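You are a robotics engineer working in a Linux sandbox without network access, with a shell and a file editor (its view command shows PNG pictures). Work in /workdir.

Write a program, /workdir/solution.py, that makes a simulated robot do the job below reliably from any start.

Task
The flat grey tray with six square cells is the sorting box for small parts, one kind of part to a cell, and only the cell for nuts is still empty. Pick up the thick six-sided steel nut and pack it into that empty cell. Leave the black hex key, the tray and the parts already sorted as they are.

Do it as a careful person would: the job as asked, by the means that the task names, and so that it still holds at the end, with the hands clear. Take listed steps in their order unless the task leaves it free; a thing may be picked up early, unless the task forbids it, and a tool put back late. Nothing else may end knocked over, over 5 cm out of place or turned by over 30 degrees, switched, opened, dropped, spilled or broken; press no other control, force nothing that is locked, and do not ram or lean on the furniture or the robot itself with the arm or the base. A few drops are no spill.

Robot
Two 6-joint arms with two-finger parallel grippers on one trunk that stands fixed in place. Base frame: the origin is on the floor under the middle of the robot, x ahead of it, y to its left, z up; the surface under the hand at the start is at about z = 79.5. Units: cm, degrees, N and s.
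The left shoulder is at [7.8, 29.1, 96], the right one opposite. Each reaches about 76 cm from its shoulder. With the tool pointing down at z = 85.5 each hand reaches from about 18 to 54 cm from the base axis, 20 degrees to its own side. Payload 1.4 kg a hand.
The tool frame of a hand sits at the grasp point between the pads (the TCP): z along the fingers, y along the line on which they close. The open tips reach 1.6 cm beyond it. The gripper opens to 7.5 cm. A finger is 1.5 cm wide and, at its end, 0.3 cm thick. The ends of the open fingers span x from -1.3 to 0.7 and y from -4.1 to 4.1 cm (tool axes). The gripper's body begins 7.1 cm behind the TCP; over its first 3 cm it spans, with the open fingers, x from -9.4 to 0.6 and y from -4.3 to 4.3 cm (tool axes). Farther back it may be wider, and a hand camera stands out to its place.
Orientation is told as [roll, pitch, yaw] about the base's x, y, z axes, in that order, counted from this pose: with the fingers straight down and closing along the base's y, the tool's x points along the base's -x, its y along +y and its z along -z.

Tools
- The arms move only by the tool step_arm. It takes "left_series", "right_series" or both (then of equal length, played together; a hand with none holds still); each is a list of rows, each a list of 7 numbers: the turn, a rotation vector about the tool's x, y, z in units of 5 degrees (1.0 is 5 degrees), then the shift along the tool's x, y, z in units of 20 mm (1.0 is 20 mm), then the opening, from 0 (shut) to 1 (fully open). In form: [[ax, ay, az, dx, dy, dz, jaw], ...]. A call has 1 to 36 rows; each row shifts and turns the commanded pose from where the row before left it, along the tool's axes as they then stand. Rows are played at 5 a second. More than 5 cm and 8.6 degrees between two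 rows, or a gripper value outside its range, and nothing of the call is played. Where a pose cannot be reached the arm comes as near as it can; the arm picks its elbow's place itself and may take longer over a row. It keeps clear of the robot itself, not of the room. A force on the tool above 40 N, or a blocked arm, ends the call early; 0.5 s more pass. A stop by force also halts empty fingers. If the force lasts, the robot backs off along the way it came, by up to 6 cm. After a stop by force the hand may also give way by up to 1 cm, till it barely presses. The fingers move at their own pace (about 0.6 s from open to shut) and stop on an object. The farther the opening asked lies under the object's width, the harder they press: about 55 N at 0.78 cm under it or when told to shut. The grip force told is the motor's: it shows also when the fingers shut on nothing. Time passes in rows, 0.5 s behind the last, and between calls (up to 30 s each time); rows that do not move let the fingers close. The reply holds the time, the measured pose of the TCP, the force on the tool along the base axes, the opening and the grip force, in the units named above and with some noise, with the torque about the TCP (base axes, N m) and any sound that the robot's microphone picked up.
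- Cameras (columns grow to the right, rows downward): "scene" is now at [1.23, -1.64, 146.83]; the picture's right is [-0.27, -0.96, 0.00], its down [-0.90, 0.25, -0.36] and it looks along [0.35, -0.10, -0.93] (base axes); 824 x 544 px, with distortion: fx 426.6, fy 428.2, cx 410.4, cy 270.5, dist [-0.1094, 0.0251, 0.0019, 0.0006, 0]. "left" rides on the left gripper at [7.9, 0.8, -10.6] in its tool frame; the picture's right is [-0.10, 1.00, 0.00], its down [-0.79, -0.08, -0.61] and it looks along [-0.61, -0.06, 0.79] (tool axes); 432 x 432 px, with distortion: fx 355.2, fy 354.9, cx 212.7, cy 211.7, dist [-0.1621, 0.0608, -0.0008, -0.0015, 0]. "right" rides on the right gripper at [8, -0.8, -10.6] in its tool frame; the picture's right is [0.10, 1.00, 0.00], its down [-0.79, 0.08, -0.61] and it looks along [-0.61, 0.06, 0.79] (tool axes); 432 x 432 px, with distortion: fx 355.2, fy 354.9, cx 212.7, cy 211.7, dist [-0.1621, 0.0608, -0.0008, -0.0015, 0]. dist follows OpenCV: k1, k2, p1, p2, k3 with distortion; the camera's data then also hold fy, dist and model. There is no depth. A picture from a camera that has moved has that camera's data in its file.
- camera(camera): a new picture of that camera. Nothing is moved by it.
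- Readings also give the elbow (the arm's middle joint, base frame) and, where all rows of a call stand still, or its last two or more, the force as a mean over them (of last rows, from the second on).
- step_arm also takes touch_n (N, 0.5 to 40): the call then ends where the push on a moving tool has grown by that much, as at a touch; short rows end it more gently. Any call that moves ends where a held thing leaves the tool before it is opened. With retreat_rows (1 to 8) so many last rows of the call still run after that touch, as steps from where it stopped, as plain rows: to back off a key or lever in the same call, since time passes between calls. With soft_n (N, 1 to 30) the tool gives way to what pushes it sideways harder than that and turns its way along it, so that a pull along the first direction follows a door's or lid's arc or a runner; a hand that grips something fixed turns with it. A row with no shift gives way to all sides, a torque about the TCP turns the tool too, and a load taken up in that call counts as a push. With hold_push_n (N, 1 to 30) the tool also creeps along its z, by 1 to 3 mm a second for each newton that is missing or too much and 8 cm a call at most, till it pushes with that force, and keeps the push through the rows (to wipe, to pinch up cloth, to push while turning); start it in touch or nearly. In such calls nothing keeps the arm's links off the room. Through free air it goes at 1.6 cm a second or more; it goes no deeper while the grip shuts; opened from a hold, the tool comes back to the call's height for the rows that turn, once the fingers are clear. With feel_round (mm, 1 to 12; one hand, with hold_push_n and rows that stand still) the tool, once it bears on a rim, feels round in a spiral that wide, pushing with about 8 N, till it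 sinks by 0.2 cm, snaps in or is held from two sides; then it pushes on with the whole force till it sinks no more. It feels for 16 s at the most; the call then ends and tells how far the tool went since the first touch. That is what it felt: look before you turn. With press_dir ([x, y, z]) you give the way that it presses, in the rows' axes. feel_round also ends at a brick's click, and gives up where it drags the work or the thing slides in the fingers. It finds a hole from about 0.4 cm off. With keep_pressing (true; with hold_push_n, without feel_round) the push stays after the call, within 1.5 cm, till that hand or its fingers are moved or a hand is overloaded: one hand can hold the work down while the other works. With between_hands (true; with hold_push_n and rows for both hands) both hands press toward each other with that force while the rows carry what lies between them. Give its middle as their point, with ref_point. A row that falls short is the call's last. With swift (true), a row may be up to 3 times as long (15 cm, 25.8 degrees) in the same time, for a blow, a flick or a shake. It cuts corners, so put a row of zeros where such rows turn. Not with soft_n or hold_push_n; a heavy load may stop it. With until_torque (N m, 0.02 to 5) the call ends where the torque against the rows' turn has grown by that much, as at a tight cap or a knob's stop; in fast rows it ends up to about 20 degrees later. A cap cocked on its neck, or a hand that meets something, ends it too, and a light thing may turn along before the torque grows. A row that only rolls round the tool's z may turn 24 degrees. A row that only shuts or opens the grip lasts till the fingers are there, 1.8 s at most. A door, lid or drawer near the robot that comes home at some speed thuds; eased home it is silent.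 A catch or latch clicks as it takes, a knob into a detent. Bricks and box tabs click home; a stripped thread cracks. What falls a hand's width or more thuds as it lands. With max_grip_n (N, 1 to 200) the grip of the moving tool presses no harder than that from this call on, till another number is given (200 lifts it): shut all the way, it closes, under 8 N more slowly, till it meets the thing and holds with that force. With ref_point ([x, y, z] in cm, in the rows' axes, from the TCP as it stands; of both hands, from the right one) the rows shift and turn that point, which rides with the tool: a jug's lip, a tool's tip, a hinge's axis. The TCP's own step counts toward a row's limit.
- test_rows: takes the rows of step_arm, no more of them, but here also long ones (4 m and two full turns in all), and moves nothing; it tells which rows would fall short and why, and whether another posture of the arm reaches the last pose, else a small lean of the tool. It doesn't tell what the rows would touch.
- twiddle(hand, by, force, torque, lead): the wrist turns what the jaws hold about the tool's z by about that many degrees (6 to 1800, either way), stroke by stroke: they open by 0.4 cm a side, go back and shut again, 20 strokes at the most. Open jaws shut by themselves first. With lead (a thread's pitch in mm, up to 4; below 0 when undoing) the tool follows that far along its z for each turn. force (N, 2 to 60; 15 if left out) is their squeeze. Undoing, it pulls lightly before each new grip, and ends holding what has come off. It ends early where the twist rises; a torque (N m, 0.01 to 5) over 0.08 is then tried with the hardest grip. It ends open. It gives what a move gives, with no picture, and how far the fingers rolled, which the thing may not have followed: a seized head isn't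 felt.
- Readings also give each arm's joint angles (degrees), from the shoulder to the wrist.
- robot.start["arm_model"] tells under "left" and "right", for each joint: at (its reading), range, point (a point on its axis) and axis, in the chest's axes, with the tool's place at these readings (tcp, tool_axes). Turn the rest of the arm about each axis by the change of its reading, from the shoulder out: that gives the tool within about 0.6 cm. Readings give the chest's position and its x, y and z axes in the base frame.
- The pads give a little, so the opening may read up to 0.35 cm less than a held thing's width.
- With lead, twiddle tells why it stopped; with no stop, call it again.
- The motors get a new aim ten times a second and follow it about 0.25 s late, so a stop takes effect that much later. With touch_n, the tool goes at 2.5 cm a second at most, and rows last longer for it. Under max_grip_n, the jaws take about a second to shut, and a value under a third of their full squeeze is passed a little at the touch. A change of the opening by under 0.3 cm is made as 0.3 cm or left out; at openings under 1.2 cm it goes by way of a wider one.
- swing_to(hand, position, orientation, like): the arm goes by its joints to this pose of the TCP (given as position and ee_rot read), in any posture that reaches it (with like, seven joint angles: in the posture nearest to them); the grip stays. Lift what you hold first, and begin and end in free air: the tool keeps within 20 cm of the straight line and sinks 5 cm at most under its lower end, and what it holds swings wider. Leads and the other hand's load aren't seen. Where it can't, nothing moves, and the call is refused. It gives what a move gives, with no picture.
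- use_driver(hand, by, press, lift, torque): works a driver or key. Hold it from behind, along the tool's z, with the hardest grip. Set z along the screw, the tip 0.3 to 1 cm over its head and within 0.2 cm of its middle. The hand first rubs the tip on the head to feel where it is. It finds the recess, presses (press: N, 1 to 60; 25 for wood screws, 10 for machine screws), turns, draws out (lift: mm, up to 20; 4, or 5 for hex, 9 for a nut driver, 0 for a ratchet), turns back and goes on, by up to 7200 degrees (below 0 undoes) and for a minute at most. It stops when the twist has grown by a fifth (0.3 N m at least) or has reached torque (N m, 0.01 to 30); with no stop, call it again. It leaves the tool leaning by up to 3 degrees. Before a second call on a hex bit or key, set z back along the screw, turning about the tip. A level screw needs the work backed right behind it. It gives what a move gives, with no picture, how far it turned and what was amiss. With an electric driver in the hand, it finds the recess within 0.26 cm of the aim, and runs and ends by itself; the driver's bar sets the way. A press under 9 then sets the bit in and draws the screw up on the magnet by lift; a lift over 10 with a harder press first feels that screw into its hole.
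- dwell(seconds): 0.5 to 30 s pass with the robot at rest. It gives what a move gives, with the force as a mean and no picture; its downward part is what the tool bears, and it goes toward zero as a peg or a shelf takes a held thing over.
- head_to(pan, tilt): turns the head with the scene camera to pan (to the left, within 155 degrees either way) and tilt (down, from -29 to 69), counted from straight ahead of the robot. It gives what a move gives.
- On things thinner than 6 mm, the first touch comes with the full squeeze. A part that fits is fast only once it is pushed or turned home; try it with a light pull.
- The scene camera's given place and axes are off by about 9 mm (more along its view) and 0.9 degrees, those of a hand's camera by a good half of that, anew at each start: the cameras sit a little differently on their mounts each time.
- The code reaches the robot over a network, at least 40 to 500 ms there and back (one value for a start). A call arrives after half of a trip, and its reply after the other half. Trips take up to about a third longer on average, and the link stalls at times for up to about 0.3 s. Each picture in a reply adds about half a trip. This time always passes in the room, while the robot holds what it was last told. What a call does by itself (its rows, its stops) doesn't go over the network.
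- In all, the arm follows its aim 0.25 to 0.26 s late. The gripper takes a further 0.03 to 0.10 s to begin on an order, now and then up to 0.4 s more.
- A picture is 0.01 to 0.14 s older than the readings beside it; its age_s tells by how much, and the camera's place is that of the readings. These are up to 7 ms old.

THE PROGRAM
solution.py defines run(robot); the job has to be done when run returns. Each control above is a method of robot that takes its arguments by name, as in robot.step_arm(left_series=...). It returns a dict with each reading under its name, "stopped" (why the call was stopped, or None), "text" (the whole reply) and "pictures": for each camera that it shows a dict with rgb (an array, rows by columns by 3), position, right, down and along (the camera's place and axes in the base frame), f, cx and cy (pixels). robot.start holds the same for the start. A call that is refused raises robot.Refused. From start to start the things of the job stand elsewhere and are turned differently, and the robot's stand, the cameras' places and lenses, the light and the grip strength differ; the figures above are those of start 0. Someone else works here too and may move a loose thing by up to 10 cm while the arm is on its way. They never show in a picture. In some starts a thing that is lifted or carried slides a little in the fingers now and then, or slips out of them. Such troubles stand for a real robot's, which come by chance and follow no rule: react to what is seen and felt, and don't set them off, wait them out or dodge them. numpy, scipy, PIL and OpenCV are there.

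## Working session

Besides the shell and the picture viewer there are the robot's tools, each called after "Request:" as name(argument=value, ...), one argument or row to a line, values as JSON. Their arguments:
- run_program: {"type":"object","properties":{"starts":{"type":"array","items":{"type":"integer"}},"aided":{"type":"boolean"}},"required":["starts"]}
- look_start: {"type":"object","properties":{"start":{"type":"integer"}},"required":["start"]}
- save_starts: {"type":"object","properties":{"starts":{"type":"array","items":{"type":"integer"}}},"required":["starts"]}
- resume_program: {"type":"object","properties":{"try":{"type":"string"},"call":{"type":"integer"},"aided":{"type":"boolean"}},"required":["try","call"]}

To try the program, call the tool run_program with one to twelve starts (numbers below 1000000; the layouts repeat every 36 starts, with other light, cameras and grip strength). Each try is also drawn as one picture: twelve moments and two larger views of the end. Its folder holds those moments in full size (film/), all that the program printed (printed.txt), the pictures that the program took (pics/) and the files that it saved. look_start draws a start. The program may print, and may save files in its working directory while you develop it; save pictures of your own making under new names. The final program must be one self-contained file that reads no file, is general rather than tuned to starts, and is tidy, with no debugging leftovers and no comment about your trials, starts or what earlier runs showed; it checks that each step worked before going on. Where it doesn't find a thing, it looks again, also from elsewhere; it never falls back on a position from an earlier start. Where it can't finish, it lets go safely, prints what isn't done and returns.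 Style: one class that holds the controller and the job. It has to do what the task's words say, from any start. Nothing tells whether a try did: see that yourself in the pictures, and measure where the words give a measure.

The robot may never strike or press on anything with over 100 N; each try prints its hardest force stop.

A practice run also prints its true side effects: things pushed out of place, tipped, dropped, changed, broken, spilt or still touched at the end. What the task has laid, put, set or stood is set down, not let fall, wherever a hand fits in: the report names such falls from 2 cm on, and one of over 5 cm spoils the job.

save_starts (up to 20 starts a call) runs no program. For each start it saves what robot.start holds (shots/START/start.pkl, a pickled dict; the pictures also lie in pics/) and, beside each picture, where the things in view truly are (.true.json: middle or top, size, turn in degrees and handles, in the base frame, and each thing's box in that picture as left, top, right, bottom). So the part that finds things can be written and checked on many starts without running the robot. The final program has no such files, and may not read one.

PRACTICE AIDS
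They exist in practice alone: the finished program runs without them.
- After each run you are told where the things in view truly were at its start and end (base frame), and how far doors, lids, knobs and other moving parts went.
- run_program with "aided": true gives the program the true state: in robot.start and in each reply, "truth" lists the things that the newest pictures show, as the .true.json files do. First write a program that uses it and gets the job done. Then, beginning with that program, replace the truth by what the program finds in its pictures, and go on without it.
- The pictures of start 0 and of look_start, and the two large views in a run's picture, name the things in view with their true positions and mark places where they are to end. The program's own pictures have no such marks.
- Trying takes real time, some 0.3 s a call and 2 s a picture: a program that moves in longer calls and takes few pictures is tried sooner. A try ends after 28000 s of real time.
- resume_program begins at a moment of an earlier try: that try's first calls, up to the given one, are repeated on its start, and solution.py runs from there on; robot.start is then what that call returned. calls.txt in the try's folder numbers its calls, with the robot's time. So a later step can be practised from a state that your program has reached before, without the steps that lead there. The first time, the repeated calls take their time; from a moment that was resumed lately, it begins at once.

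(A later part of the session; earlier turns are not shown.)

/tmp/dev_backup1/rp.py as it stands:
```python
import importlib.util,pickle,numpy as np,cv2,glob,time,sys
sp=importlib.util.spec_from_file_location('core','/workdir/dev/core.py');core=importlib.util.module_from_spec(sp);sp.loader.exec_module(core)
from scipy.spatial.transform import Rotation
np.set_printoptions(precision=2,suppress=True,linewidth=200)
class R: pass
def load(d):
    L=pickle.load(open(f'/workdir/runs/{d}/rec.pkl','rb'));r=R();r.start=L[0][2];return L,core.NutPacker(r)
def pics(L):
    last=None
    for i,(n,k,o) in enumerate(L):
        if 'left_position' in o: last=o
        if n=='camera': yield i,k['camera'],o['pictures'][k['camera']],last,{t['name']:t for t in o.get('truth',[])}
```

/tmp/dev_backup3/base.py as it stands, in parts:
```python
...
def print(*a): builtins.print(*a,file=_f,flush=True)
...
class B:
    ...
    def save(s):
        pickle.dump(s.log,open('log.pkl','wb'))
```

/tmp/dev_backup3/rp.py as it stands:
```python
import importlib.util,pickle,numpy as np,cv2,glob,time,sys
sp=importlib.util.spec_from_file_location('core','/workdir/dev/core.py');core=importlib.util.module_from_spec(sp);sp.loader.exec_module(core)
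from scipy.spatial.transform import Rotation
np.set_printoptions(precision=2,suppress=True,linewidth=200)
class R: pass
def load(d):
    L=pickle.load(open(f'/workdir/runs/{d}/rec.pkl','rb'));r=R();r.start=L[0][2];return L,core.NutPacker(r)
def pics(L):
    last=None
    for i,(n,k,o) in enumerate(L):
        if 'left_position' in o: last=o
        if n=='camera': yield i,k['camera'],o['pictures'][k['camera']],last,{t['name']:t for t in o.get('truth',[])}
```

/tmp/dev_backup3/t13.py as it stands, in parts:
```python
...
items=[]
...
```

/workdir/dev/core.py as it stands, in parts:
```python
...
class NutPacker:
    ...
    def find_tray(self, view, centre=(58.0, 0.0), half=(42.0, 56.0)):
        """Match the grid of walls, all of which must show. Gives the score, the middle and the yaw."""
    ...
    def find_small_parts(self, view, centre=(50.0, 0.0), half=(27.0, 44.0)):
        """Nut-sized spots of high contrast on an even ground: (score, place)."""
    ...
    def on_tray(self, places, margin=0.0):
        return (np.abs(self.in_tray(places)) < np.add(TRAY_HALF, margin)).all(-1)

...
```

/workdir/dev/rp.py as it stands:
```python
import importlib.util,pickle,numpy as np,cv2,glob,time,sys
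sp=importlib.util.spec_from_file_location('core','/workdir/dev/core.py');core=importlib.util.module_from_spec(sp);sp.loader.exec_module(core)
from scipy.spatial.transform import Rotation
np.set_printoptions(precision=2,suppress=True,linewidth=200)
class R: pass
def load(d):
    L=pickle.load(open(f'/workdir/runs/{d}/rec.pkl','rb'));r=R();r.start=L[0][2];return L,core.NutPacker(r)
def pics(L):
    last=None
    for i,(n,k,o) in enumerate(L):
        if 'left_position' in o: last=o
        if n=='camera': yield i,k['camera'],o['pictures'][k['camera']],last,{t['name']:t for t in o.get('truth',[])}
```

Request:
run_program(
  starts=[138,139,140,141,142,143,144,145,146,147,148,149],
)

```text
start 138: the program ran to its end; ended at 50 s after 38 calls; force stops 0; side effects: none; picture: runs/022_start138/film.png
truly, at the start (base frame, cm): nut middle [38.3, 0.0, 79.9], turned -46.0 degrees; middle front tray well top [60.3, 4.3, 79.8], turned -90.0 degrees; hex key middle [45.3, -12.4, 79.9], turned 121.0 degrees; bolt middle [60.3, 13.7, 80.8], turned -90.0 degrees; bolt middle [60.2, -4.9, 80.8], turned -90.0 degrees; six-well puck tray middle [65.0, 4.3, 80.1], turned -90.0 degrees; bolt middle [69.8, 13.5, 80.8], turned -90.0 degrees
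truly, at the end (base frame, cm): nut middle [59.9, 4.7, 80.3], turned -21.0 degrees; middle front tray well top [60.3, 4.3, 79.8], turned -90.0 degrees; hex key middle [45.3, -12.4, 79.9], turned 121.0 degrees
truly, parts that move: stop button slides from 0 (shut) to 4 (open) mm: -0 at the start, -0 to -0 on the way, -0 at the end; reset button slides from 0 (shut) to 4 (open) mm: -0 at the start, -0 to -0 on the way, -0 at the end; start button slides from 0 (shut) to 4 (open) mm: -0 at the start, -0 to -0 on the way, -0 at the end; jog button slides from 0 (shut) to 4 (open) mm: -0 at the start, -0 to -0 on the way, -0 at the end; read button slides from 0 (shut) to 4 (open) mm: -0 at the start, -0 to -0 on the way, -0 at the end; zero button slides from 0 (shut) to 4 (open) mm: -0 at the start, -0 to -0 on the way, -0 at the end; direction switch turns from -30 (shut) to 30 (open) degrees: -30 at the start, -30 to -30 on the way, -30 at the end
Done: the nut lies in the tray's empty cell.

start 139: the program ran to its end; ended at 63 s after 49 calls; force stops 0; side effects: none; picture: runs/022_start139/film.png
truly, at the start (base frame, cm): nut middle [42.9, 0.5, 79.9], turned 20.0 degrees; middle front tray well top [65.3, 6.2, 79.8], turned -90.0 degrees; hex key middle [47.5, -5.4, 79.9], turned -11.0 degrees; bolt middle [65.3, 15.6, 80.8], turned -90.0 degrees; bolt middle [65.2, -3.0, 80.8], turned -90.0 degrees
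truly, at the end (base frame, cm): nut middle [64.5, 6.8, 80.3], turned 38.0 degrees; middle front tray well top [65.3, 6.2, 79.8], turned -90.0 degrees; hex key middle [47.5, -5.4, 79.9], turned -11.0 degrees
truly, parts that move: start button slides from 0 (shut) to 4 (open) mm: -0 at the start, -0 to -0 on the way, -0 at the end; stop button slides from 0 (shut) to 4 (open) mm: -0 at the start, -0 to -0 on the way, -0 at the end; reset button slides from 0 (shut) to 4 (open) mm: -0 at the start, -0 to -0 on the way, -0 at the end; jog button slides from 0 (shut) to 4 (open) mm: -0 at the start, -0 to -0 on the way, -0 at the end; read button slides from 0 (shut) to 4 (open) mm: -0 at the start, -0 to -0 on the way, -0 at the end; direction switch turns from -30 (shut) to 30 (open) degrees: -30 at the start, -30 to -30 on the way, -30 at the end
Done: the nut lies in the tray's empty cell.

start 140: the program ran to its end; ended at 50 s after 39 calls; force stops 0; side effects: none; picture: runs/022_start140/film.png
truly, at the start (base frame, cm): nut middle [39.4, -13.3, 79.9], turned -28.0 degrees; middle front tray well top [51.2, -5.0, 79.8], turned -90.0 degrees; hex key middle [40.4, -22.0, 79.9], turned 103.0 degrees; bolt middle [51.1, -14.2, 80.8], turned -90.0 degrees; bolt middle [51.2, 4.4, 80.8], turned -90.0 degrees; bolt middle [60.7, -14.2, 80.8], turned -90.0 degrees; six-well puck tray middle [55.9, -5.0, 80.1], turned -90.0 degrees; bolt middle [60.7, 4.2, 80.8], turned -90.0 degrees; insulating tape middle [60.7, -5.0, 80.8], turned -90.0 degrees; ring gauge middle [70.5, -37.0, 80.2], turned -90.0 degrees
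truly, at the end (base frame, cm): nut middle [50.8, -5.1, 80.3], turned -32.0 degrees; middle front tray well top [51.2, -4.9, 79.8], turned -90.0 degrees; hex key middle [40.4, -22.0, 79.9], turned 103.0 degrees; bolt middle [51.1, -14.2, 80.8], turned -90.0 degrees
truly, parts that move: jog button slides from 0 (shut) to 4 (open) mm: -0 at the start, -0 to -0 on the way, -0 at the end; reset button slides from 0 (shut) to 4 (open) mm: -0 at the start, -0 to -0 on the way, -0 at the end; stop button slides from 0 (shut) to 4 (open) mm: -0 at the start, -0 to -0 on the way, -0 at the end; start button slides from 0 (shut) to 4 (open) mm: -0 at the start, -0 to -0 on the way, -0 at the end; read button slides from 0 (shut) to 4 (open) mm: -0 at the start, -0 to -0 on the way, -0 at the end
Done: the nut lies in the tray's empty cell.

start 141: the program ran to its end; ended at 60 s after 38 calls; force stops 0; side effects: none; picture: runs/022_start141/film.png
truly, at the start (base frame, cm): nut middle [40.9, 15.5, 79.9], turned -116.0 degrees; middle front tray well top [53.2, 0.0, 79.8], turned -90.0 degrees; hex key middle [42.6, -11.0, 79.9], turned 79.0 degrees; bolt middle [53.1, -9.2, 80.8], turned -90.0 degrees; bolt middle [53.2, 9.4, 80.8], turned -90.0 degrees; six-well puck tray middle [57.9, 0.0, 80.1], turned -90.0 degrees; insulating tape middle [62.7, 0.0, 80.8], turned -90.0 degrees; bolt middle [62.7, -9.2, 80.8], turned -90.0 degrees; bolt middle [62.7, 9.2, 80.8], turned -90.0 degrees
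truly, at the end (base frame, cm): nut middle [53.1, 0.4, 80.3], turned -151.0 degrees; middle front tray well top [53.3, 0.1, 79.8], turned -90.0 degrees; hex key middle [42.6, -11.0, 79.9], turned 79.0 degrees
truly, parts that move: start button slides from 0 (shut) to 4 (open) mm: -0 at the start, -0 to -0 on the way, -0 at the end; stop button slides from 0 (shut) to 4 (open) mm: -0 at the start, -0 to -0 on the way, -0 at the end; reset button slides from 0 (shut) to 4 (open) mm: -0 at the start, -0 to -0 on the way, -0 at the end; jog button slides from 0 (shut) to 4 (open) mm: -0 at the start, -0 to -0 on the way, -0 at the end; read button slides from 0 (shut) to 4 (open) mm: -0 at the start, -0 to -0 on the way, -0 at the end
Done: the nut lies in the tray's empty cell.

start 142: the program ran to its end; ended at 60 s after 39 calls; force stops 0; side effects: none; picture: runs/022_start142/film.png
truly, at the start (base frame, cm): nut middle [46.6, 14.0, 79.9], turned 160.0 degrees; middle front tray well top [60.3, -5.2, 79.8], turned -90.0 degrees; hex key middle [41.4, -26.8, 79.9], turned -91.0 degrees; bolt middle [60.2, -14.4, 80.8], turned -90.0 degrees; bolt middle [60.3, 4.2, 80.8], turned -90.0 degrees; six-well puck tray middle [65.0, -5.2, 80.1], turned -90.0 degrees
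truly, at the end (base frame, cm): nut middle [59.1, -4.3, 80.3], turned 150.0 degrees; middle front tray well top [60.3, -5.2, 79.8], turned -90.0 degrees; hex key middle [41.4, -26.8, 79.9], turned -91.0 degrees
truly, parts that move: start button slides from 0 (shut) to 4 (open) mm: -0 at the start, -0 to -0 on the way, -0 at the end; stop button slides from 0 (shut) to 4 (open) mm: -0 at the start, -0 to -0 on the way, -0 at the end; reset button slides from 0 (shut) to 4 (open) mm: -0 at the start, -0 to -0 on the way, -0 at the end; jog button slides from 0 (shut) to 4 (open) mm: -0 at the start, -0 to -0 on the way, -0 at the end; read button slides from 0 (shut) to 4 (open) mm: -0 at the start, -0 to -0 on the way, -0 at the end; zero button slides from 0 (shut) to 4 (open) mm: -0 at the start, -0 to -0 on the way, -0 at the end
Done: the nut lies in the tray's empty cell.

start 143: the program ran to its end; ended at 67 s after 45 calls; force stops 0; side effects: none; picture: runs/022_start143/film.png
truly, at the start (base frame, cm): nut middle [46.4, 14.1, 79.9], turned 44.0 degrees; middle front tray well top [60.3, 0.3, 79.8], turned -90.0 degrees; hex key middle [46.6, -10.4, 79.9], turned 130.0 degrees; bolt middle [60.2, -8.9, 80.8], turned -90.0 degrees; bolt middle [60.3, 9.7, 80.8], turned -90.0 degrees; six-well puck tray middle [65.0, 0.3, 80.1], turned -90.0 degrees
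truly, at the end (base frame, cm): nut middle [60.1, 0.7, 80.3], turned 32.0 degrees; middle front tray well top [60.3, 0.3, 79.8], turned -90.0 degrees; hex key middle [46.6, -10.4, 79.9], turned 130.0 degrees
truly, parts that move: start button slides from 0 (shut) to 4 (open) mm: -0 at the start, -0 to -0 on the way, -0 at the end; stop button slides from 0 (shut) to 4 (open) mm: -0 at the start, -0 to -0 on the way, -0 at the end; reset button slides from 0 (shut) to 4 (open) mm: -0 at the start, -0 to -0 on the way, -0 at the end; jog button slides from 0 (shut) to 4 (open) mm: -0 at the start, -0 to -0 on the way, -0 at the end; read button slides from 0 (shut) to 4 (open) mm: -0 at the start, -0 to -0 on the way, -0 at the end; zero button slides from 0 (shut) to 4 (open) mm: -0 at the start, -0 to -0 on the way, -0 at the end
Setback: no nut lies where it was expected.
Done: the nut lies in the tray's empty cell.

start 144: the program ran to its end; ended at 55 s after 38 calls; force stops 0; side effects: none; picture: runs/022_start144/film.png
truly, at the start (base frame, cm): nut middle [33.6, 2.7, 79.9], turned 46.0 degrees; middle front tray well top [49.5, 5.0, 79.8], turned -90.0 degrees; hex key middle [36.3, -14.7, 79.9], turned -161.0 degrees; bolt middle [49.5, 14.4, 80.8], turned -90.0 degrees; six-well puck tray middle [54.2, 5.0, 80.1], turned -90.0 degrees; bolt middle [49.4, -4.2, 80.8], turned -90.0 degrees; bolt middle [59.0, 14.2, 80.8], turned -90.0 degrees; insulating tape middle [59.0, 5.0, 80.8], turned -90.0 degrees; bolt middle [59.0, -4.2, 80.8], turned -90.0 degrees; puck carrier middle [64.5, 34.0, 80.1], turned -90.0 degrees
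truly, at the end (base frame, cm): nut middle [49.2, 5.3, 80.3], turned 31.0 degrees; middle front tray well top [49.5, 5.0, 79.8], turned -90.0 degrees; hex key middle [36.3, -14.7, 79.9], turned -161.0 degrees; bolt middle [49.5, 14.4, 80.8], turned -90.0 degrees
truly, parts that move: reset button slides from 0 (shut) to 4 (open) mm: -0 at the start, -0 to -0 on the way, -0 at the end; stop button slides from 0 (shut) to 4 (open) mm: -0 at the start, -0 to -0 on the way, -0 at the end; jog button slides from 0 (shut) to 4 (open) mm: -0 at the start, -0 to -0 on the way, -0 at the end; start button slides from 0 (shut) to 4 (open) mm: -0 at the start, -0 to -0 on the way, -0 at the end; read button slides from 0 (shut) to 4 (open) mm: -0 at the start, -0 to -0 on the way, -0 at the end
Done: the nut lies in the tray's empty cell.

start 145: the program ran to its end; ended at 48 s after 38 calls; force stops 0; side effects: none; picture: runs/022_start145/film.png
truly, at the start (base frame, cm): nut middle [40.4, 14.6, 79.9], turned 2.0 degrees; middle front tray well top [52.8, 0.0, 79.8], turned -90.0 degrees; hex key middle [41.3, -5.8, 79.9], turned 68.0 degrees; bolt middle [52.8, 9.4, 80.8], turned -90.0 degrees; bolt middle [52.7, -9.2, 80.8], turned -90.0 degrees; six-well puck tray middle [57.5, 0.0, 80.1], turned -90.0 degrees; bolt middle [62.3, 9.2, 80.8], turned -90.0 degrees; bolt middle [62.3, -9.2, 80.8], turned -90.0 degrees; insulating tape middle [62.3, 0.0, 80.8], turned -90.0 degrees
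truly, at the end (base frame, cm): nut middle [52.6, 0.1, 80.3], turned -31.0 degrees; middle front tray well top [52.8, 0.0, 79.8], turned -90.0 degrees; hex key middle [41.3, -5.8, 79.9], turned 68.0 degrees
truly, parts that move: start button slides from 0 (shut) to 4 (open) mm: -0 at the start, -0 to -0 on the way, -0 at the end; stop button slides from 0 (shut) to 4 (open) mm: -0 at the start, -0 to -0 on the way, -0 at the end; reset button slides from 0 (shut) to 4 (open) mm: -0 at the start, -0 to -0 on the way, -0 at the end; jog button slides from 0 (shut) to 4 (open) mm: -0 at the start, -0 to -0 on the way, -0 at the end; read button slides from 0 (shut) to 4 (open) mm: -0 at the start, -0 to -0 on the way, -0 at the end
Done: the nut lies in the tray's empty cell.

start 146: the program ran to its end; ended at 50 s after 39 calls; force stops 0; side effects: none; picture: runs/022_start146/film.png
truly, at the start (base frame, cm): nut middle [42.7, 3.2, 79.9], turned -79.0 degrees; middle front tray well top [50.7, 5.0, 79.8], turned -90.0 degrees; hex key middle [38.4, -5.0, 79.9], turned -90.0 degrees; bolt middle [50.7, 14.4, 80.8], turned -90.0 degrees; bolt middle [50.6, -4.2, 80.8], turned -90.0 degrees; six-well puck tray middle [55.4, 5.0, 80.1], turned -90.0 degrees; bolt middle [60.2, 14.2, 80.8], turned -90.0 degrees; insulating tape middle [60.2, 5.0, 80.8], turned -90.0 degrees; bolt middle [60.2, -4.2, 80.8], turned -90.0 degrees
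truly, at the end (base frame, cm): nut middle [50.5, 5.1, 80.3], turned -90.0 degrees; middle front tray well top [50.7, 5.0, 79.8], turned -90.0 degrees; hex key middle [38.4, -5.0, 79.9], turned -90.0 degrees; bolt middle [50.7, 14.4, 80.8], turned -90.0 degrees
truly, parts that move: stop button slides from 0 (shut) to 4 (open) mm: -0 at the start, -0 to -0 on the way, -0 at the end; reset button slides from 0 (shut) to 4 (open) mm: -0 at the start, -0 to -0 on the way, -0 at the end; start button slides from 0 (shut) to 4 (open) mm: -0 at the start, -0 to -0 on the way, -0 at the end; jog button slides from 0 (shut) to 4 (open) mm: -0 at the start, -0 to -0 on the way, -0 at the end; read button slides from 0 (shut) to 4 (open) mm: -0 at the start, -0 to -0 on the way, -0 at the end
Done: the nut lies in the tray's empty cell.

start 147: the program ran to its end; ended at 77 s after 47 calls; force stops 0; side effects: none; picture: runs/022_start147/film.png
truly, at the start (base frame, cm): nut middle [44.2, 4.9, 79.9], turned 144.0 degrees; middle front tray well top [58.9, 0.0, 79.8], turned -90.0 degrees; hex key middle [44.8, -8.3, 79.9], turned -70.0 degrees; bolt middle [58.8, -9.2, 80.8], turned -90.0 degrees; bolt middle [58.9, 9.4, 80.8], turned -90.0 degrees; six-well puck tray middle [63.6, 0.0, 80.1], turned -90.0 degrees; bolt middle [68.4, -9.2, 80.8], turned -90.0 degrees; bolt middle [68.4, 9.2, 80.8], turned -90.0 degrees
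truly, at the end (base frame, cm): nut middle [58.3, -0.4, 80.3], turned 151.0 degrees; middle front tray well top [58.9, 0.0, 79.8], turned -90.0 degrees; hex key middle [44.8, -8.3, 79.9], turned -70.0 degrees
truly, parts that move: stop button slides from 0 (shut) to 4 (open) mm: -0 at the start, -0 to -0 on the way, -0 at the end; start button slides from 0 (shut) to 4 (open) mm: -0 at the start, -0 to -0 on the way, -0 at the end; reset button slides from 0 (shut) to 4 (open) mm: -0 at the start, -0 to -0 on the way, -0 at the end; jog button slides from 0 (shut) to 4 (open) mm: -0 at the start, -0 to -0 on the way, -0 at the end; read button slides from 0 (shut) to 4 (open) mm: -0 at the start, -0 to -0 on the way, -0 at the end
Done: the nut lies in the tray's empty cell.

start 148: the program ran to its end; ended at 50 s after 37 calls; force stops 0; side effects: none; picture: runs/022_start148/film.png
truly, at the start (base frame, cm): nut middle [39.1, 1.4, 79.9], turned 38.0 degrees; middle front tray well top [60.3, -4.2, 79.8], turned -90.0 degrees; hex key middle [39.5, -21.8, 79.9], turned -115.0 degrees; bolt middle [60.3, 5.2, 80.8], turned -90.0 degrees; bolt middle [60.2, -13.4, 80.8], turned -90.0 degrees; six-well puck tray middle [65.0, -4.2, 80.1], turned -90.0 degrees; bolt middle [69.8, 5.0, 80.8], turned -90.0 degrees
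truly, at the end (base frame, cm): nut middle [60.2, -4.3, 80.3], turned 26.0 degrees; middle front tray well top [60.3, -4.2, 79.8], turned -90.0 degrees; hex key middle [39.5, -21.8, 79.9], turned -115.0 degrees
truly, parts that move: reset button slides from 0 (shut) to 4 (open) mm: -0 at the start, -0 to -0 on the way, -0 at the end; jog button slides from 0 (shut) to 4 (open) mm: -0 at the start, -0 to -0 on the way, -0 at the end; stop button slides from 0 (shut) to 4 (open) mm: -0 at the start, -0 to -0 on the way, -0 at the end; read button slides from 0 (shut) to 4 (open) mm: -0 at the start, -0 to -0 on the way, -0 at the end; start button slides from 0 (shut) to 4 (open) mm: -0 at the start, -0 to -0 on the way, -0 at the end; zero button slides from 0 (shut) to 4 (open) mm: -0 at the start, -0 to -0 on the way, -0 at the end
Done: the nut lies in the tray's empty cell.

start 149: the program ran to its end; ended at 51 s after 37 calls; force stops 0; side effects: none; picture: runs/022_start149/film.png
truly, at the start (base frame, cm): nut middle [39.9, 10.6, 79.9], turned 49.0 degrees; middle front tray well top [51.8, -5.0, 79.8], turned -90.0 degrees; hex key middle [40.5, -17.0, 79.9], turned -110.0 degrees; bolt middle [51.7, -14.2, 80.8], turned -90.0 degrees; bolt middle [51.8, 4.4, 80.8], turned -90.0 degrees; six-well puck tray middle [56.5, -5.0, 80.1], turned -90.0 degrees; bolt middle [61.3, 4.2, 80.8], turned -90.0 degrees; insulating tape middle [61.3, -5.0, 80.8], turned -90.0 degrees; bolt middle [61.3, -14.2, 80.8], turned -90.0 degrees
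truly, at the end (base frame, cm): nut middle [51.7, -5.1, 80.3], turned 22.0 degrees; middle front tray well top [51.8, -5.0, 79.8], turned -90.0 degrees; hex key middle [40.5, -17.0, 79.9], turned -110.0 degrees; bolt middle [51.7, -14.2, 80.8], turned -90.0 degrees
truly, parts that move: start button slides from 0 (shut) to 4 (open) mm: -0 at the start, -0 to -0 on the way, -0 at the end; stop button slides from 0 (shut) to 4 (open) mm: -0 at the start, -0 to -0 on the way, -0 at the end; reset button slides from 0 (shut) to 4 (open) mm: -0 at the start, -0 to -0 on the way, -0 at the end; jog button slides from 0 (shut) to 4 (open) mm: -0 at the start, -0 to -0 on the way, -0 at the end; read button slides from 0 (shut) to 4 (open) mm: -0 at the start, -0 to -0 on the way, -0 at the end
Done: the nut lies in the tray's empty cell.
```

Request:
run_program(
  starts=[3606,18007,36008,72009,108010,144011,180012,252013,360014,504015,720016,900017],
)

```text
start 3606: the program ran to its end; ended at 52 s after 41 calls; force stops 0; side effects: none; picture: runs/023_start3606/film.png
truly, at the start (base frame, cm): nut middle [51.1, 5.6, 79.9], turned -165.0 degrees; middle front tray well top [60.3, -10.9, 79.8], turned -90.0 degrees; hex key middle [47.5, -13.4, 79.9], turned -165.0 degrees; bolt middle [60.2, -20.1, 80.8], turned -90.0 degrees; bolt middle [60.3, -1.5, 80.8], turned -90.0 degrees; six-well puck tray middle [65.0, -10.9, 80.1], turned -90.0 degrees
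truly, at the end (base frame, cm): nut middle [60.3, -11.1, 80.3], turned -163.0 degrees; middle front tray well top [60.3, -10.9, 79.8], turned -90.0 degrees; hex key middle [47.5, -13.4, 79.9], turned -165.0 degrees
truly, parts that move: start button slides from 0 (shut) to 4 (open) mm: -0 at the start, -0 to -0 on the way, -0 at the end; stop button slides from 0 (shut) to 4 (open) mm: -0 at the start, -0 to -0 on the way, -0 at the end; reset button slides from 0 (shut) to 4 (open) mm: -0 at the start, -0 to -0 on the way, -0 at the end; jog button slides from 0 (shut) to 4 (open) mm: -0 at the start, -0 to -0 on the way, -0 at the end; read button slides from 0 (shut) to 4 (open) mm: -0 at the start, -0 to -0 on the way, -0 at the end; zero button slides from 0 (shut) to 4 (open) mm: -0 at the start, -0 to -0 on the way, -0 at the end
Done: the nut lies in the tray's empty cell.

start 18007: the program ran to its end; ended at 76 s after 44 calls; force stops 0; side effects: none; picture: runs/023_start18007/film.png
truly, at the start (base frame, cm): nut middle [44.9, 1.9, 79.9], turned 148.0 degrees; middle front tray well top [65.3, -12.7, 79.8], turned -90.0 degrees; hex key middle [51.2, -33.5, 79.9], turned -172.0 degrees; bolt middle [65.2, -21.9, 80.8], turned -90.0 degrees; bolt middle [65.3, -3.3, 80.8], turned -90.0 degrees
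truly, at the end (base frame, cm): nut middle [64.7, -12.9, 80.3], turned 138.0 degrees; middle front tray well top [65.3, -12.7, 79.8], turned -90.0 degrees; hex key middle [51.2, -33.5, 79.9], turned -172.0 degrees
truly, parts that move: stop button slides from 0 (shut) to 4 (open) mm: -0 at the start, -0 to -0 on the way, -0 at the end; start button slides from 0 (shut) to 4 (open) mm: -0 at the start, -0 to -0 on the way, -0 at the end; reset button slides from 0 (shut) to 4 (open) mm: -0 at the start, -0 to -0 on the way, -0 at the end; jog button slides from 0 (shut) to 4 (open) mm: -0 at the start, -0 to -0 on the way, -0 at the end; read button slides from 0 (shut) to 4 (open) mm: -0 at the start, -0 to -0 on the way, -0 at the end; zero button slides from 0 (shut) to 4 (open) mm: -0 at the start, -0 to -0 on the way, -0 at the end
Setback: no nut lies where it was expected.
Done: the nut lies in the tray's empty cell.

start 36008: the program ran to its end; ended at 49 s after 38 calls; force stops 0; side effects: none; picture: runs/023_start36008/film.png
truly, at the start (base frame, cm): nut middle [43.5, 9.7, 79.9], turned 101.0 degrees; middle front tray well top [65.3, -4.1, 79.8], turned -90.0 degrees; hex key middle [44.8, -13.7, 79.9], turned -75.0 degrees; bolt middle [65.3, 5.3, 80.8], turned -90.0 degrees; bolt middle [65.2, -13.3, 80.8], turned -90.0 degrees
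truly, at the end (base frame, cm): nut middle [64.1, -4.6, 80.3], turned 83.0 degrees; middle front tray well top [65.3, -4.1, 79.8], turned -90.0 degrees; hex key middle [44.8, -13.7, 79.9], turned -75.0 degrees
truly, parts that move: jog button slides from 0 (shut) to 4 (open) mm: -0 at the start, -0 to -0 on the way, -0 at the end; reset button slides from 0 (shut) to 4 (open) mm: -0 at the start, -0 to -0 on the way, -0 at the end; read button slides from 0 (shut) to 4 (open) mm: -0 at the start, -0 to -0 on the way, -0 at the end; stop button slides from 0 (shut) to 4 (open) mm: -0 at the start, -0 to -0 on the way, -0 at the end; zero button slides from 0 (shut) to 4 (open) mm: -0 at the start, -0 to -0 on the way, -0 at the end; start button slides from 0 (shut) to 4 (open) mm: -0 at the start, -0 to -0 on the way, -0 at the end
Done: the nut lies in the tray's empty cell.

start 72009: the program ran to its end; ended at 74 s after 44 calls; force stops 0; side effects: none; picture: runs/023_start72009/film.png
truly, at the start (base frame, cm): nut middle [45.6, 0.3, 79.9], turned -23.0 degrees; middle front tray well top [55.5, -5.0, 79.8], turned -90.0 degrees; hex key middle [43.2, -15.0, 79.9], turned -90.0 degrees; bolt middle [55.4, -14.2, 80.8], turned -90.0 degrees; bolt middle [55.5, 4.4, 80.8], turned -90.0 degrees; six-well puck tray middle [60.2, -5.0, 80.1], turned -90.0 degrees; bolt middle [65.0, -14.2, 80.8], turned -90.0 degrees; bolt middle [65.0, 4.2, 80.8], turned -90.0 degrees; insulating tape middle [65.0, -5.0, 80.8], turned -90.0 degrees
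truly, at the end (base frame, cm): nut middle [55.2, -5.1, 80.3], turned -34.0 degrees; middle front tray well top [55.5, -5.0, 79.8], turned -90.0 degrees; hex key middle [43.2, -15.0, 79.9], turned -90.0 degrees
truly, parts that move: stop button slides from 0 (shut) to 4 (open) mm: -0 at the start, -0 to -0 on the way, -0 at the end; start button slides from 0 (shut) to 4 (open) mm: -0 at the start, -0 to -0 on the way, -0 at the end; reset button slides from 0 (shut) to 4 (open) mm: -0 at the start, -0 to -0 on the way, -0 at the end; jog button slides from 0 (shut) to 4 (open) mm: -0 at the start, -0 to -0 on the way, -0 at the end; read button slides from 0 (shut) to 4 (open) mm: -0 at the start, -0 to -0 on the way, -0 at the end
Setback: no nut lies where it was expected.
Done: the nut lies in the tray's empty cell.

start 108010: the program ran to its end; ended at 60 s after 42 calls; force stops 0; side effects: none; picture: runs/023_start108010/film.png
truly, at the start (base frame, cm): nut middle [40.4, -1.3, 79.9], turned -146.0 degrees; middle front tray well top [55.3, 1.2, 79.8], turned -90.0 degrees; hex key middle [49.7, -21.3, 79.9], turned 81.0 degrees; bolt middle [55.3, 10.6, 80.8], turned -90.0 degrees; bolt middle [55.2, -8.0, 80.8], turned -90.0 degrees; six-well puck tray middle [60.0, 1.2, 80.1], turned -90.0 degrees; bolt middle [64.8, 10.4, 80.8], turned -90.0 degrees; insulating tape middle [64.8, 1.2, 80.8], turned -90.0 degrees; puck carrier middle [64.5, 24.0, 80.1], turned -90.0 degrees; bolt middle [64.8, -8.0, 80.8], turned -90.0 degrees
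truly, at the end (base frame, cm): nut middle [55.3, 1.3, 80.3], turned -152.0 degrees; middle front tray well top [55.3, 1.2, 79.8], turned -90.0 degrees; hex key middle [49.7, -21.3, 79.9], turned 81.0 degrees
truly, parts that move: stop button slides from 0 (shut) to 4 (open) mm: -0 at the start, -0 to -0 on the way, -0 at the end; start button slides from 0 (shut) to 4 (open) mm: -0 at the start, -0 to -0 on the way, -0 at the end; reset button slides from 0 (shut) to 4 (open) mm: -0 at the start, -0 to -0 on the way, -0 at the end; jog button slides from 0 (shut) to 4 (open) mm: -0 at the start, -0 to -0 on the way, -0 at the end; read button slides from 0 (shut) to 4 (open) mm: -0 at the start, -0 to -0 on the way, -0 at the end; zero button slides from 0 (shut) to 4 (open) mm: -0 at the start, -0 to -0 on the way, -0 at the end; direction switch turns from -30 (shut) to 30 (open) degrees: -30 at the start, -30 to -30 on the way, -30 at the end
Setback: no nut lies where it was expected.
Done: the nut lies in the tray's empty cell.

start 144011: the program ran to its end; ended at 70 s after 57 calls; force stops 0; side effects: none; picture: runs/023_start144011/film.png
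truly, at the start (base frame, cm): nut middle [52.5, -4.2, 79.9], turned -158.0 degrees; middle front tray well top [60.3, -6.3, 79.8], turned -90.0 degrees; hex key middle [45.8, -25.0, 79.9], turned -82.0 degrees; bolt middle [60.2, -15.5, 80.8], turned -90.0 degrees; bolt middle [60.3, 3.1, 80.8], turned -90.0 degrees; six-well puck tray middle [65.0, -6.3, 80.1], turned -90.0 degrees
truly, at the end (base frame, cm): nut middle [60.7, -6.0, 80.3], turned -156.0 degrees; middle front tray well top [60.3, -6.3, 79.8], turned -90.0 degrees; hex key middle [45.8, -25.0, 79.9], turned -82.0 degrees
truly, parts that move: jog button slides from 0 (shut) to 4 (open) mm: -0 at the start, -0 to -0 on the way, -0 at the end; reset button slides from 0 (shut) to 4 (open) mm: -0 at the start, -0 to -0 on the way, -0 at the end; read button slides from 0 (shut) to 4 (open) mm: -0 at the start, -0 to -0 on the way, -0 at the end; stop button slides from 0 (shut) to 4 (open) mm: -0 at the start, -0 to -0 on the way, -0 at the end; zero button slides from 0 (shut) to 4 (open) mm: -0 at the start, -0 to -0 on the way, -0 at the end; start button slides from 0 (shut) to 4 (open) mm: -0 at the start, -0 to -0 on the way, -0 at the end; emergency stop knob slides from 0 (shut) to 8 (open) mm: 0 at the start, 0 to 0 on the way, 0 at the end
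Setback: no nut lies where it was expected.
Done: the nut lies in the tray's empty cell.

start 180012: the program ran to its end; ended at 112 s after 61 calls; force stops 0; side effects: none; picture: runs/023_start180012/film.png
truly, at the start (base frame, cm): nut middle [47.9, -2.0, 79.9], turned -50.0 degrees; middle front tray well top [65.3, -12.6, 79.8], turned -90.0 degrees; hex key middle [46.5, -31.3, 79.9], turned -148.0 degrees; bolt middle [65.2, -21.8, 80.8], turned -90.0 degrees; bolt middle [65.3, -3.2, 80.8], turned -90.0 degrees; six-well puck tray middle [70.0, -12.6, 80.1], turned -90.0 degrees
truly, at the end (base frame, cm): nut middle [64.8, -12.8, 80.3], turned -44.0 degrees; middle front tray well top [65.3, -12.6, 79.8], turned -90.0 degrees; hex key middle [46.5, -31.3, 79.9], turned -148.0 degrees
truly, parts that move: stop button slides from 0 (shut) to 4 (open) mm: -0 at the start, -0 to -0 on the way, -0 at the end; reset button slides from 0 (shut) to 4 (open) mm: -0 at the start, -0 to -0 on the way, -0 at the end; start button slides from 0 (shut) to 4 (open) mm: -0 at the start, -0 to -0 on the way, -0 at the end; jog button slides from 0 (shut) to 4 (open) mm: -0 at the start, -0 to -0 on the way, -0 at the end; read button slides from 0 (shut) to 4 (open) mm: -0 at the start, -0 to -0 on the way, -0 at the end; zero button slides from 0 (shut) to 4 (open) mm: -0 at the start, -0 to -0 on the way, -0 at the end
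Setback: no nut lies where it was expected.
Setback: no nut lies where it was expected.
Done: the nut lies in the tray's empty cell.

start 252013: the program ran to its end; ended at 48 s after 38 calls; force stops 0; side effects: none; picture: runs/023_start252013/film.png
truly, at the start (base frame, cm): nut middle [47.0, 14.0, 79.9], turned -28.0 degrees; middle front tray well top [55.3, -0.9, 79.8], turned -90.0 degrees; hex key middle [40.2, -6.5, 79.9], turned -37.0 degrees; bolt middle [55.3, 8.5, 80.8], turned -90.0 degrees; bolt middle [55.2, -10.1, 80.8], turned -90.0 degrees; six-well puck tray middle [60.0, -0.9, 80.1], turned -90.0 degrees; puck carrier middle [64.5, 34.0, 80.1], turned -90.0 degrees; bolt middle [64.8, 8.3, 80.8], turned -90.0 degrees; bolt middle [64.8, -10.1, 80.8], turned -90.0 degrees; insulating tape middle [64.8, -0.9, 80.8], turned -90.0 degrees
truly, at the end (base frame, cm): nut middle [55.2, -0.5, 80.3], turned -31.0 degrees; middle front tray well top [55.3, -0.9, 79.8], turned -90.0 degrees; hex key middle [40.2, -6.5, 79.9], turned -37.0 degrees
truly, parts that move: start button slides from 0 (shut) to 4 (open) mm: -0 at the start, -0 to -0 on the way, -0 at the end; stop button slides from 0 (shut) to 4 (open) mm: -0 at the start, -0 to -0 on the way, -0 at the end; reset button slides from 0 (shut) to 4 (open) mm: -0 at the start, -0 to -0 on the way, -0 at the end; jog button slides from 0 (shut) to 4 (open) mm: -0 at the start, -0 to -0 on the way, -0 at the end; read button slides from 0 (shut) to 4 (open) mm: -0 at the start, -0 to -0 on the way, -0 at the end; zero button slides from 0 (shut) to 4 (open) mm: -0 at the start, -0 to -0 on the way, -0 at the end
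Done: the nut lies in the tray's empty cell.

start 360014: the program ran to its end; ended at 54 s after 38 calls; force stops 0; side effects: none; picture: runs/023_start360014/film.png
truly, at the start (base frame, cm): nut middle [43.4, 8.3, 79.9], turned 165.0 degrees; middle front tray well top [60.3, -3.6, 79.8], turned -90.0 degrees; hex key middle [55.1, -26.1, 79.9], turned -24.0 degrees; bolt middle [60.2, -12.8, 80.8], turned -90.0 degrees; bolt middle [60.3, 5.8, 80.8], turned -90.0 degrees; six-well puck tray middle [65.0, -3.6, 80.1], turned -90.0 degrees; bolt middle [69.8, -12.8, 80.8], turned -90.0 degrees
truly, at the end (base frame, cm): nut middle [59.7, -3.8, 80.3], turned 146.0 degrees; middle front tray well top [60.3, -3.6, 79.8], turned -90.0 degrees; hex key middle [55.1, -26.1, 79.9], turned -24.0 degrees
truly, parts that move: stop button slides from 0 (shut) to 4 (open) mm: -0 at the start, -0 to -0 on the way, -0 at the end; start button slides from 0 (shut) to 4 (open) mm: -0 at the start, -0 to -0 on the way, -0 at the end; reset button slides from 0 (shut) to 4 (open) mm: -0 at the start, -0 to -0 on the way, -0 at the end; jog button slides from 0 (shut) to 4 (open) mm: -0 at the start, -0 to -0 on the way, -0 at the end; read button slides from 0 (shut) to 4 (open) mm: -0 at the start, -0 to -0 on the way, -0 at the end; zero button slides from 0 (shut) to 4 (open) mm: -0 at the start, -0 to -0 on the way, -0 at the end
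Done: the nut lies in the tray's empty cell.

start 504015: the program ran to its end; ended at 53 s after 38 calls; force stops 0; side effects: none; picture: runs/023_start504015/film.png
truly, at the start (base frame, cm): nut middle [44.3, 5.2, 79.9], turned 58.0 degrees; middle front tray well top [55.3, 5.0, 79.8], turned -90.0 degrees; hex key middle [45.5, -11.9, 79.9], turned -87.0 degrees; bolt middle [55.3, 14.4, 80.8], turned -90.0 degrees; bolt middle [55.2, -4.2, 80.8], turned -90.0 degrees; six-well puck tray middle [60.0, 5.0, 80.1], turned -90.0 degrees; bolt middle [64.8, 14.2, 80.8], turned -90.0 degrees; insulating tape middle [64.8, 5.0, 80.8], turned -90.0 degrees; bolt middle [64.8, -4.2, 80.8], turned -90.0 degrees
truly, at the end (base frame, cm): nut middle [55.1, 5.3, 80.3], turned 33.0 degrees; middle front tray well top [55.3, 5.0, 79.8], turned -90.0 degrees; hex key middle [45.5, -11.9, 79.9], turned -87.0 degrees; bolt middle [55.3, 14.4, 80.8], turned -90.0 degrees
truly, parts that move: reset button slides from 0 (shut) to 4 (open) mm: -0 at the start, -0 to -0 on the way, -0 at the end; stop button slides from 0 (shut) to 4 (open) mm: -0 at the start, -0 to -0 on the way, -0 at the end; jog button slides from 0 (shut) to 4 (open) mm: -0 at the start, -0 to -0 on the way, -0 at the end; start button slides from 0 (shut) to 4 (open) mm: -0 at the start, -0 to -0 on the way, -0 at the end; read button slides from 0 (shut) to 4 (open) mm: -0 at the start, -0 to -0 on the way, -0 at the end
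Done: the nut lies in the tray's empty cell.

start 720016: the program ran to its end; ended at 49 s after 38 calls; force stops 0; side effects: none; picture: runs/023_start720016/film.png
truly, at the start (base frame, cm): nut middle [39.5, 16.8, 79.9], turned 130.0 degrees; middle front tray well top [60.3, 3.3, 79.8], turned -90.0 degrees; hex key middle [47.0, -17.5, 79.9], turned -160.0 degrees; bolt middle [60.3, 12.7, 80.8], turned -90.0 degrees; bolt middle [60.2, -5.9, 80.8], turned -90.0 degrees; six-well puck tray middle [65.0, 3.3, 80.1], turned -90.0 degrees; puck carrier middle [69.5, 29.0, 80.1], turned -90.0 degrees
truly, at the end (base frame, cm): nut middle [59.9, 3.6, 80.3], turned 96.0 degrees; middle front tray well top [60.3, 3.3, 79.8], turned -90.0 degrees; hex key middle [47.0, -17.5, 79.9], turned -160.0 degrees
truly, parts that move: stop button slides from 0 (shut) to 4 (open) mm: -0 at the start, -0 to -0 on the way, -0 at the end; start button slides from 0 (shut) to 4 (open) mm: -0 at the start, -0 to -0 on the way, -0 at the end; reset button slides from 0 (shut) to 4 (open) mm: -0 at the start, -0 to -0 on the way, -0 at the end; jog button slides from 0 (shut) to 4 (open) mm: -0 at the start, -0 to -0 on the way, -0 at the end; read button slides from 0 (shut) to 4 (open) mm: -0 at the start, -0 to -0 on the way, -0 at the end; direction switch turns from -30 (shut) to 30 (open) degrees: -30 at the start, -30 to -30 on the way, -30 at the end
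Done: the nut lies in the tray's empty cell.

start 900017: the program ran to its end; ended at 67 s after 51 calls; force stops 0; side effects: none; picture: runs/023_start900017/film.png
truly, at the start (base frame, cm): nut middle [49.9, 2.8, 79.9], turned -3.0 degrees; middle front tray well top [60.1, 0.0, 79.8], turned -90.0 degrees; hex key middle [45.3, -13.7, 79.9], turned -99.0 degrees; bolt middle [60.0, -9.2, 80.8], turned -90.0 degrees; bolt middle [60.1, 9.4, 80.8], turned -90.0 degrees; six-well puck tray middle [64.8, 0.0, 80.1], turned -90.0 degrees; bolt middle [69.6, -9.2, 80.8], turned -90.0 degrees; ring gauge middle [65.5, -32.0, 80.2], turned -90.0 degrees
truly, at the end (base frame, cm): nut middle [59.7, 0.1, 80.3], turned -30.0 degrees; middle front tray well top [60.1, -0.1, 79.8], turned -90.0 degrees; hex key middle [45.3, -13.7, 79.9], turned -99.0 degrees
truly, parts that move: stop button slides from 0 (shut) to 4 (open) mm: -0 at the start, -0 to -0 on the way, -0 at the end; start button slides from 0 (shut) to 4 (open) mm: -0 at the start, -0 to -0 on the way, -0 at the end; reset button slides from 0 (shut) to 4 (open) mm: -0 at the start, -0 to -0 on the way, -0 at the end; jog button slides from 0 (shut) to 4 (open) mm: -0 at the start, -0 to -0 on the way, -0 at the end; read button slides from 0 (shut) to 4 (open) mm: -0 at the start, -0 to -0 on the way, -0 at the end; direction switch turns from -30 (shut) to 30 (open) degrees: -30 at the start, -30 to -30 on the way, -30 at the end; zero button slides from 0 (shut) to 4 (open) mm: -0 at the start, -0 to -0 on the way, -0 at the end
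Done: the nut lies in the tray's empty cell.
```

```bash
cd /workdir/dev; cat > t20.py <<'E'
from rp import *
import json,os
from PIL import Image,ImageDraw
L,P=load('018_start102')
def view(f):
    v=json.load(open(f[:-4]+'.json'));v={k:np.array(x) if isinstance(x,list) else x for k,x in v.items()};v['rgb']=np.array(Image.open(f).convert('RGB'));return v
for d in sorted(glob.glob('/workdir/runs/02[234]_*')):
    if 'Setback' not in open(d+'/printed.txt').read(): continue
    out=[]
    for f in sorted(glob.glob(d+'/pics/*_scene.png'))[1:-1]:
        v=view(f);s,m,y=P.find_tray(v);P.tray=(m,y)
        sp=sorted([(round(a,2),b) for a,b in P.find_small_parts(v) if not P.on_tray(b)],key=lambda f:-f[0])[:2]
        out.append(os.path.basename(f)[:3]+' '+' '.join(f'{a} {b}' for a,b in sp))
    print(os.path.basename(d),' | '.join(out))
fs=[f for f in sorted(glob.glob('/workdir/runs/023_start180012/pics/*.png')) if '/000' not in f and 'scene' not in f][:6]
im=Image.new('RGB',(432*3,432*2))
for i,n in enumerate(fs):
    a=Image.open(n).convert('RGB'); ImageDraw.Draw(a).text((4,4),n[-16:],fill=(255,255,0)); im.paste(a,((i%3)*432,(i//3)*432))
im.save('/tmp/m.png')
E
python3 t20.py
```

```text
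022_start143 003 0.55 [47.45 12.9 ] 0.11 [ 52.4  -15.15] | 013 0.77 [45.05 19.8 ] 0.09 [ 52.4  -15.15]
023_start108010 003 0.47 [40.7 -1.2] 0.27 [ 35.6 -17.1] | 010 0.64 [34.25 -5.7 ] 0.28 [ 35.6 -17.1]
023_start144011 003 0.32 [51.5 -5.1] 0.26 [ 39.8  -12.75] | 013 0.37 [ 51.8 -14.1] 0.27 [ 39.8  -12.75]
023_start180012 003 0.66 [48.05 -1.95] 0.23 [ 45.8 -16.8] | 014 0.23 [ 45.8 -16.8] 0.2 [55.1  -6.15] | 016 0.27 [55.1 -6. ] 0.24 [ 45.65 -16.65] | 018 0.29 [ 45.65 -16.95] 0.28 [55.1  -6.15] | 020 0.19 [ 45.65 -16.8 ] 0.18 [55.1 -6. ] | 027 0.23 [ 45.65 -16.8 ] 0.21 [55.1  -6.15] | 029 0.22 [55.1 -6. ] 0.18 [ 45.65 -16.65] | 031 0.33 [55.1  -6.15] 0.15 [ 45.65 -16.8 ]
023_start18007 003 0.34 [45.8  2.4] 0.29 [ 72.35 -34.05] | 013 0.62 [44.45 -5.55] 0.29 [ 72.35 -34.05]
023_start72009 003 0.61 [46.55  0.3 ] 0.28 [ 46.4 -17.1] | 013 0.7 [44.    6.75] 0.25 [ 46.4 -17.1]
```

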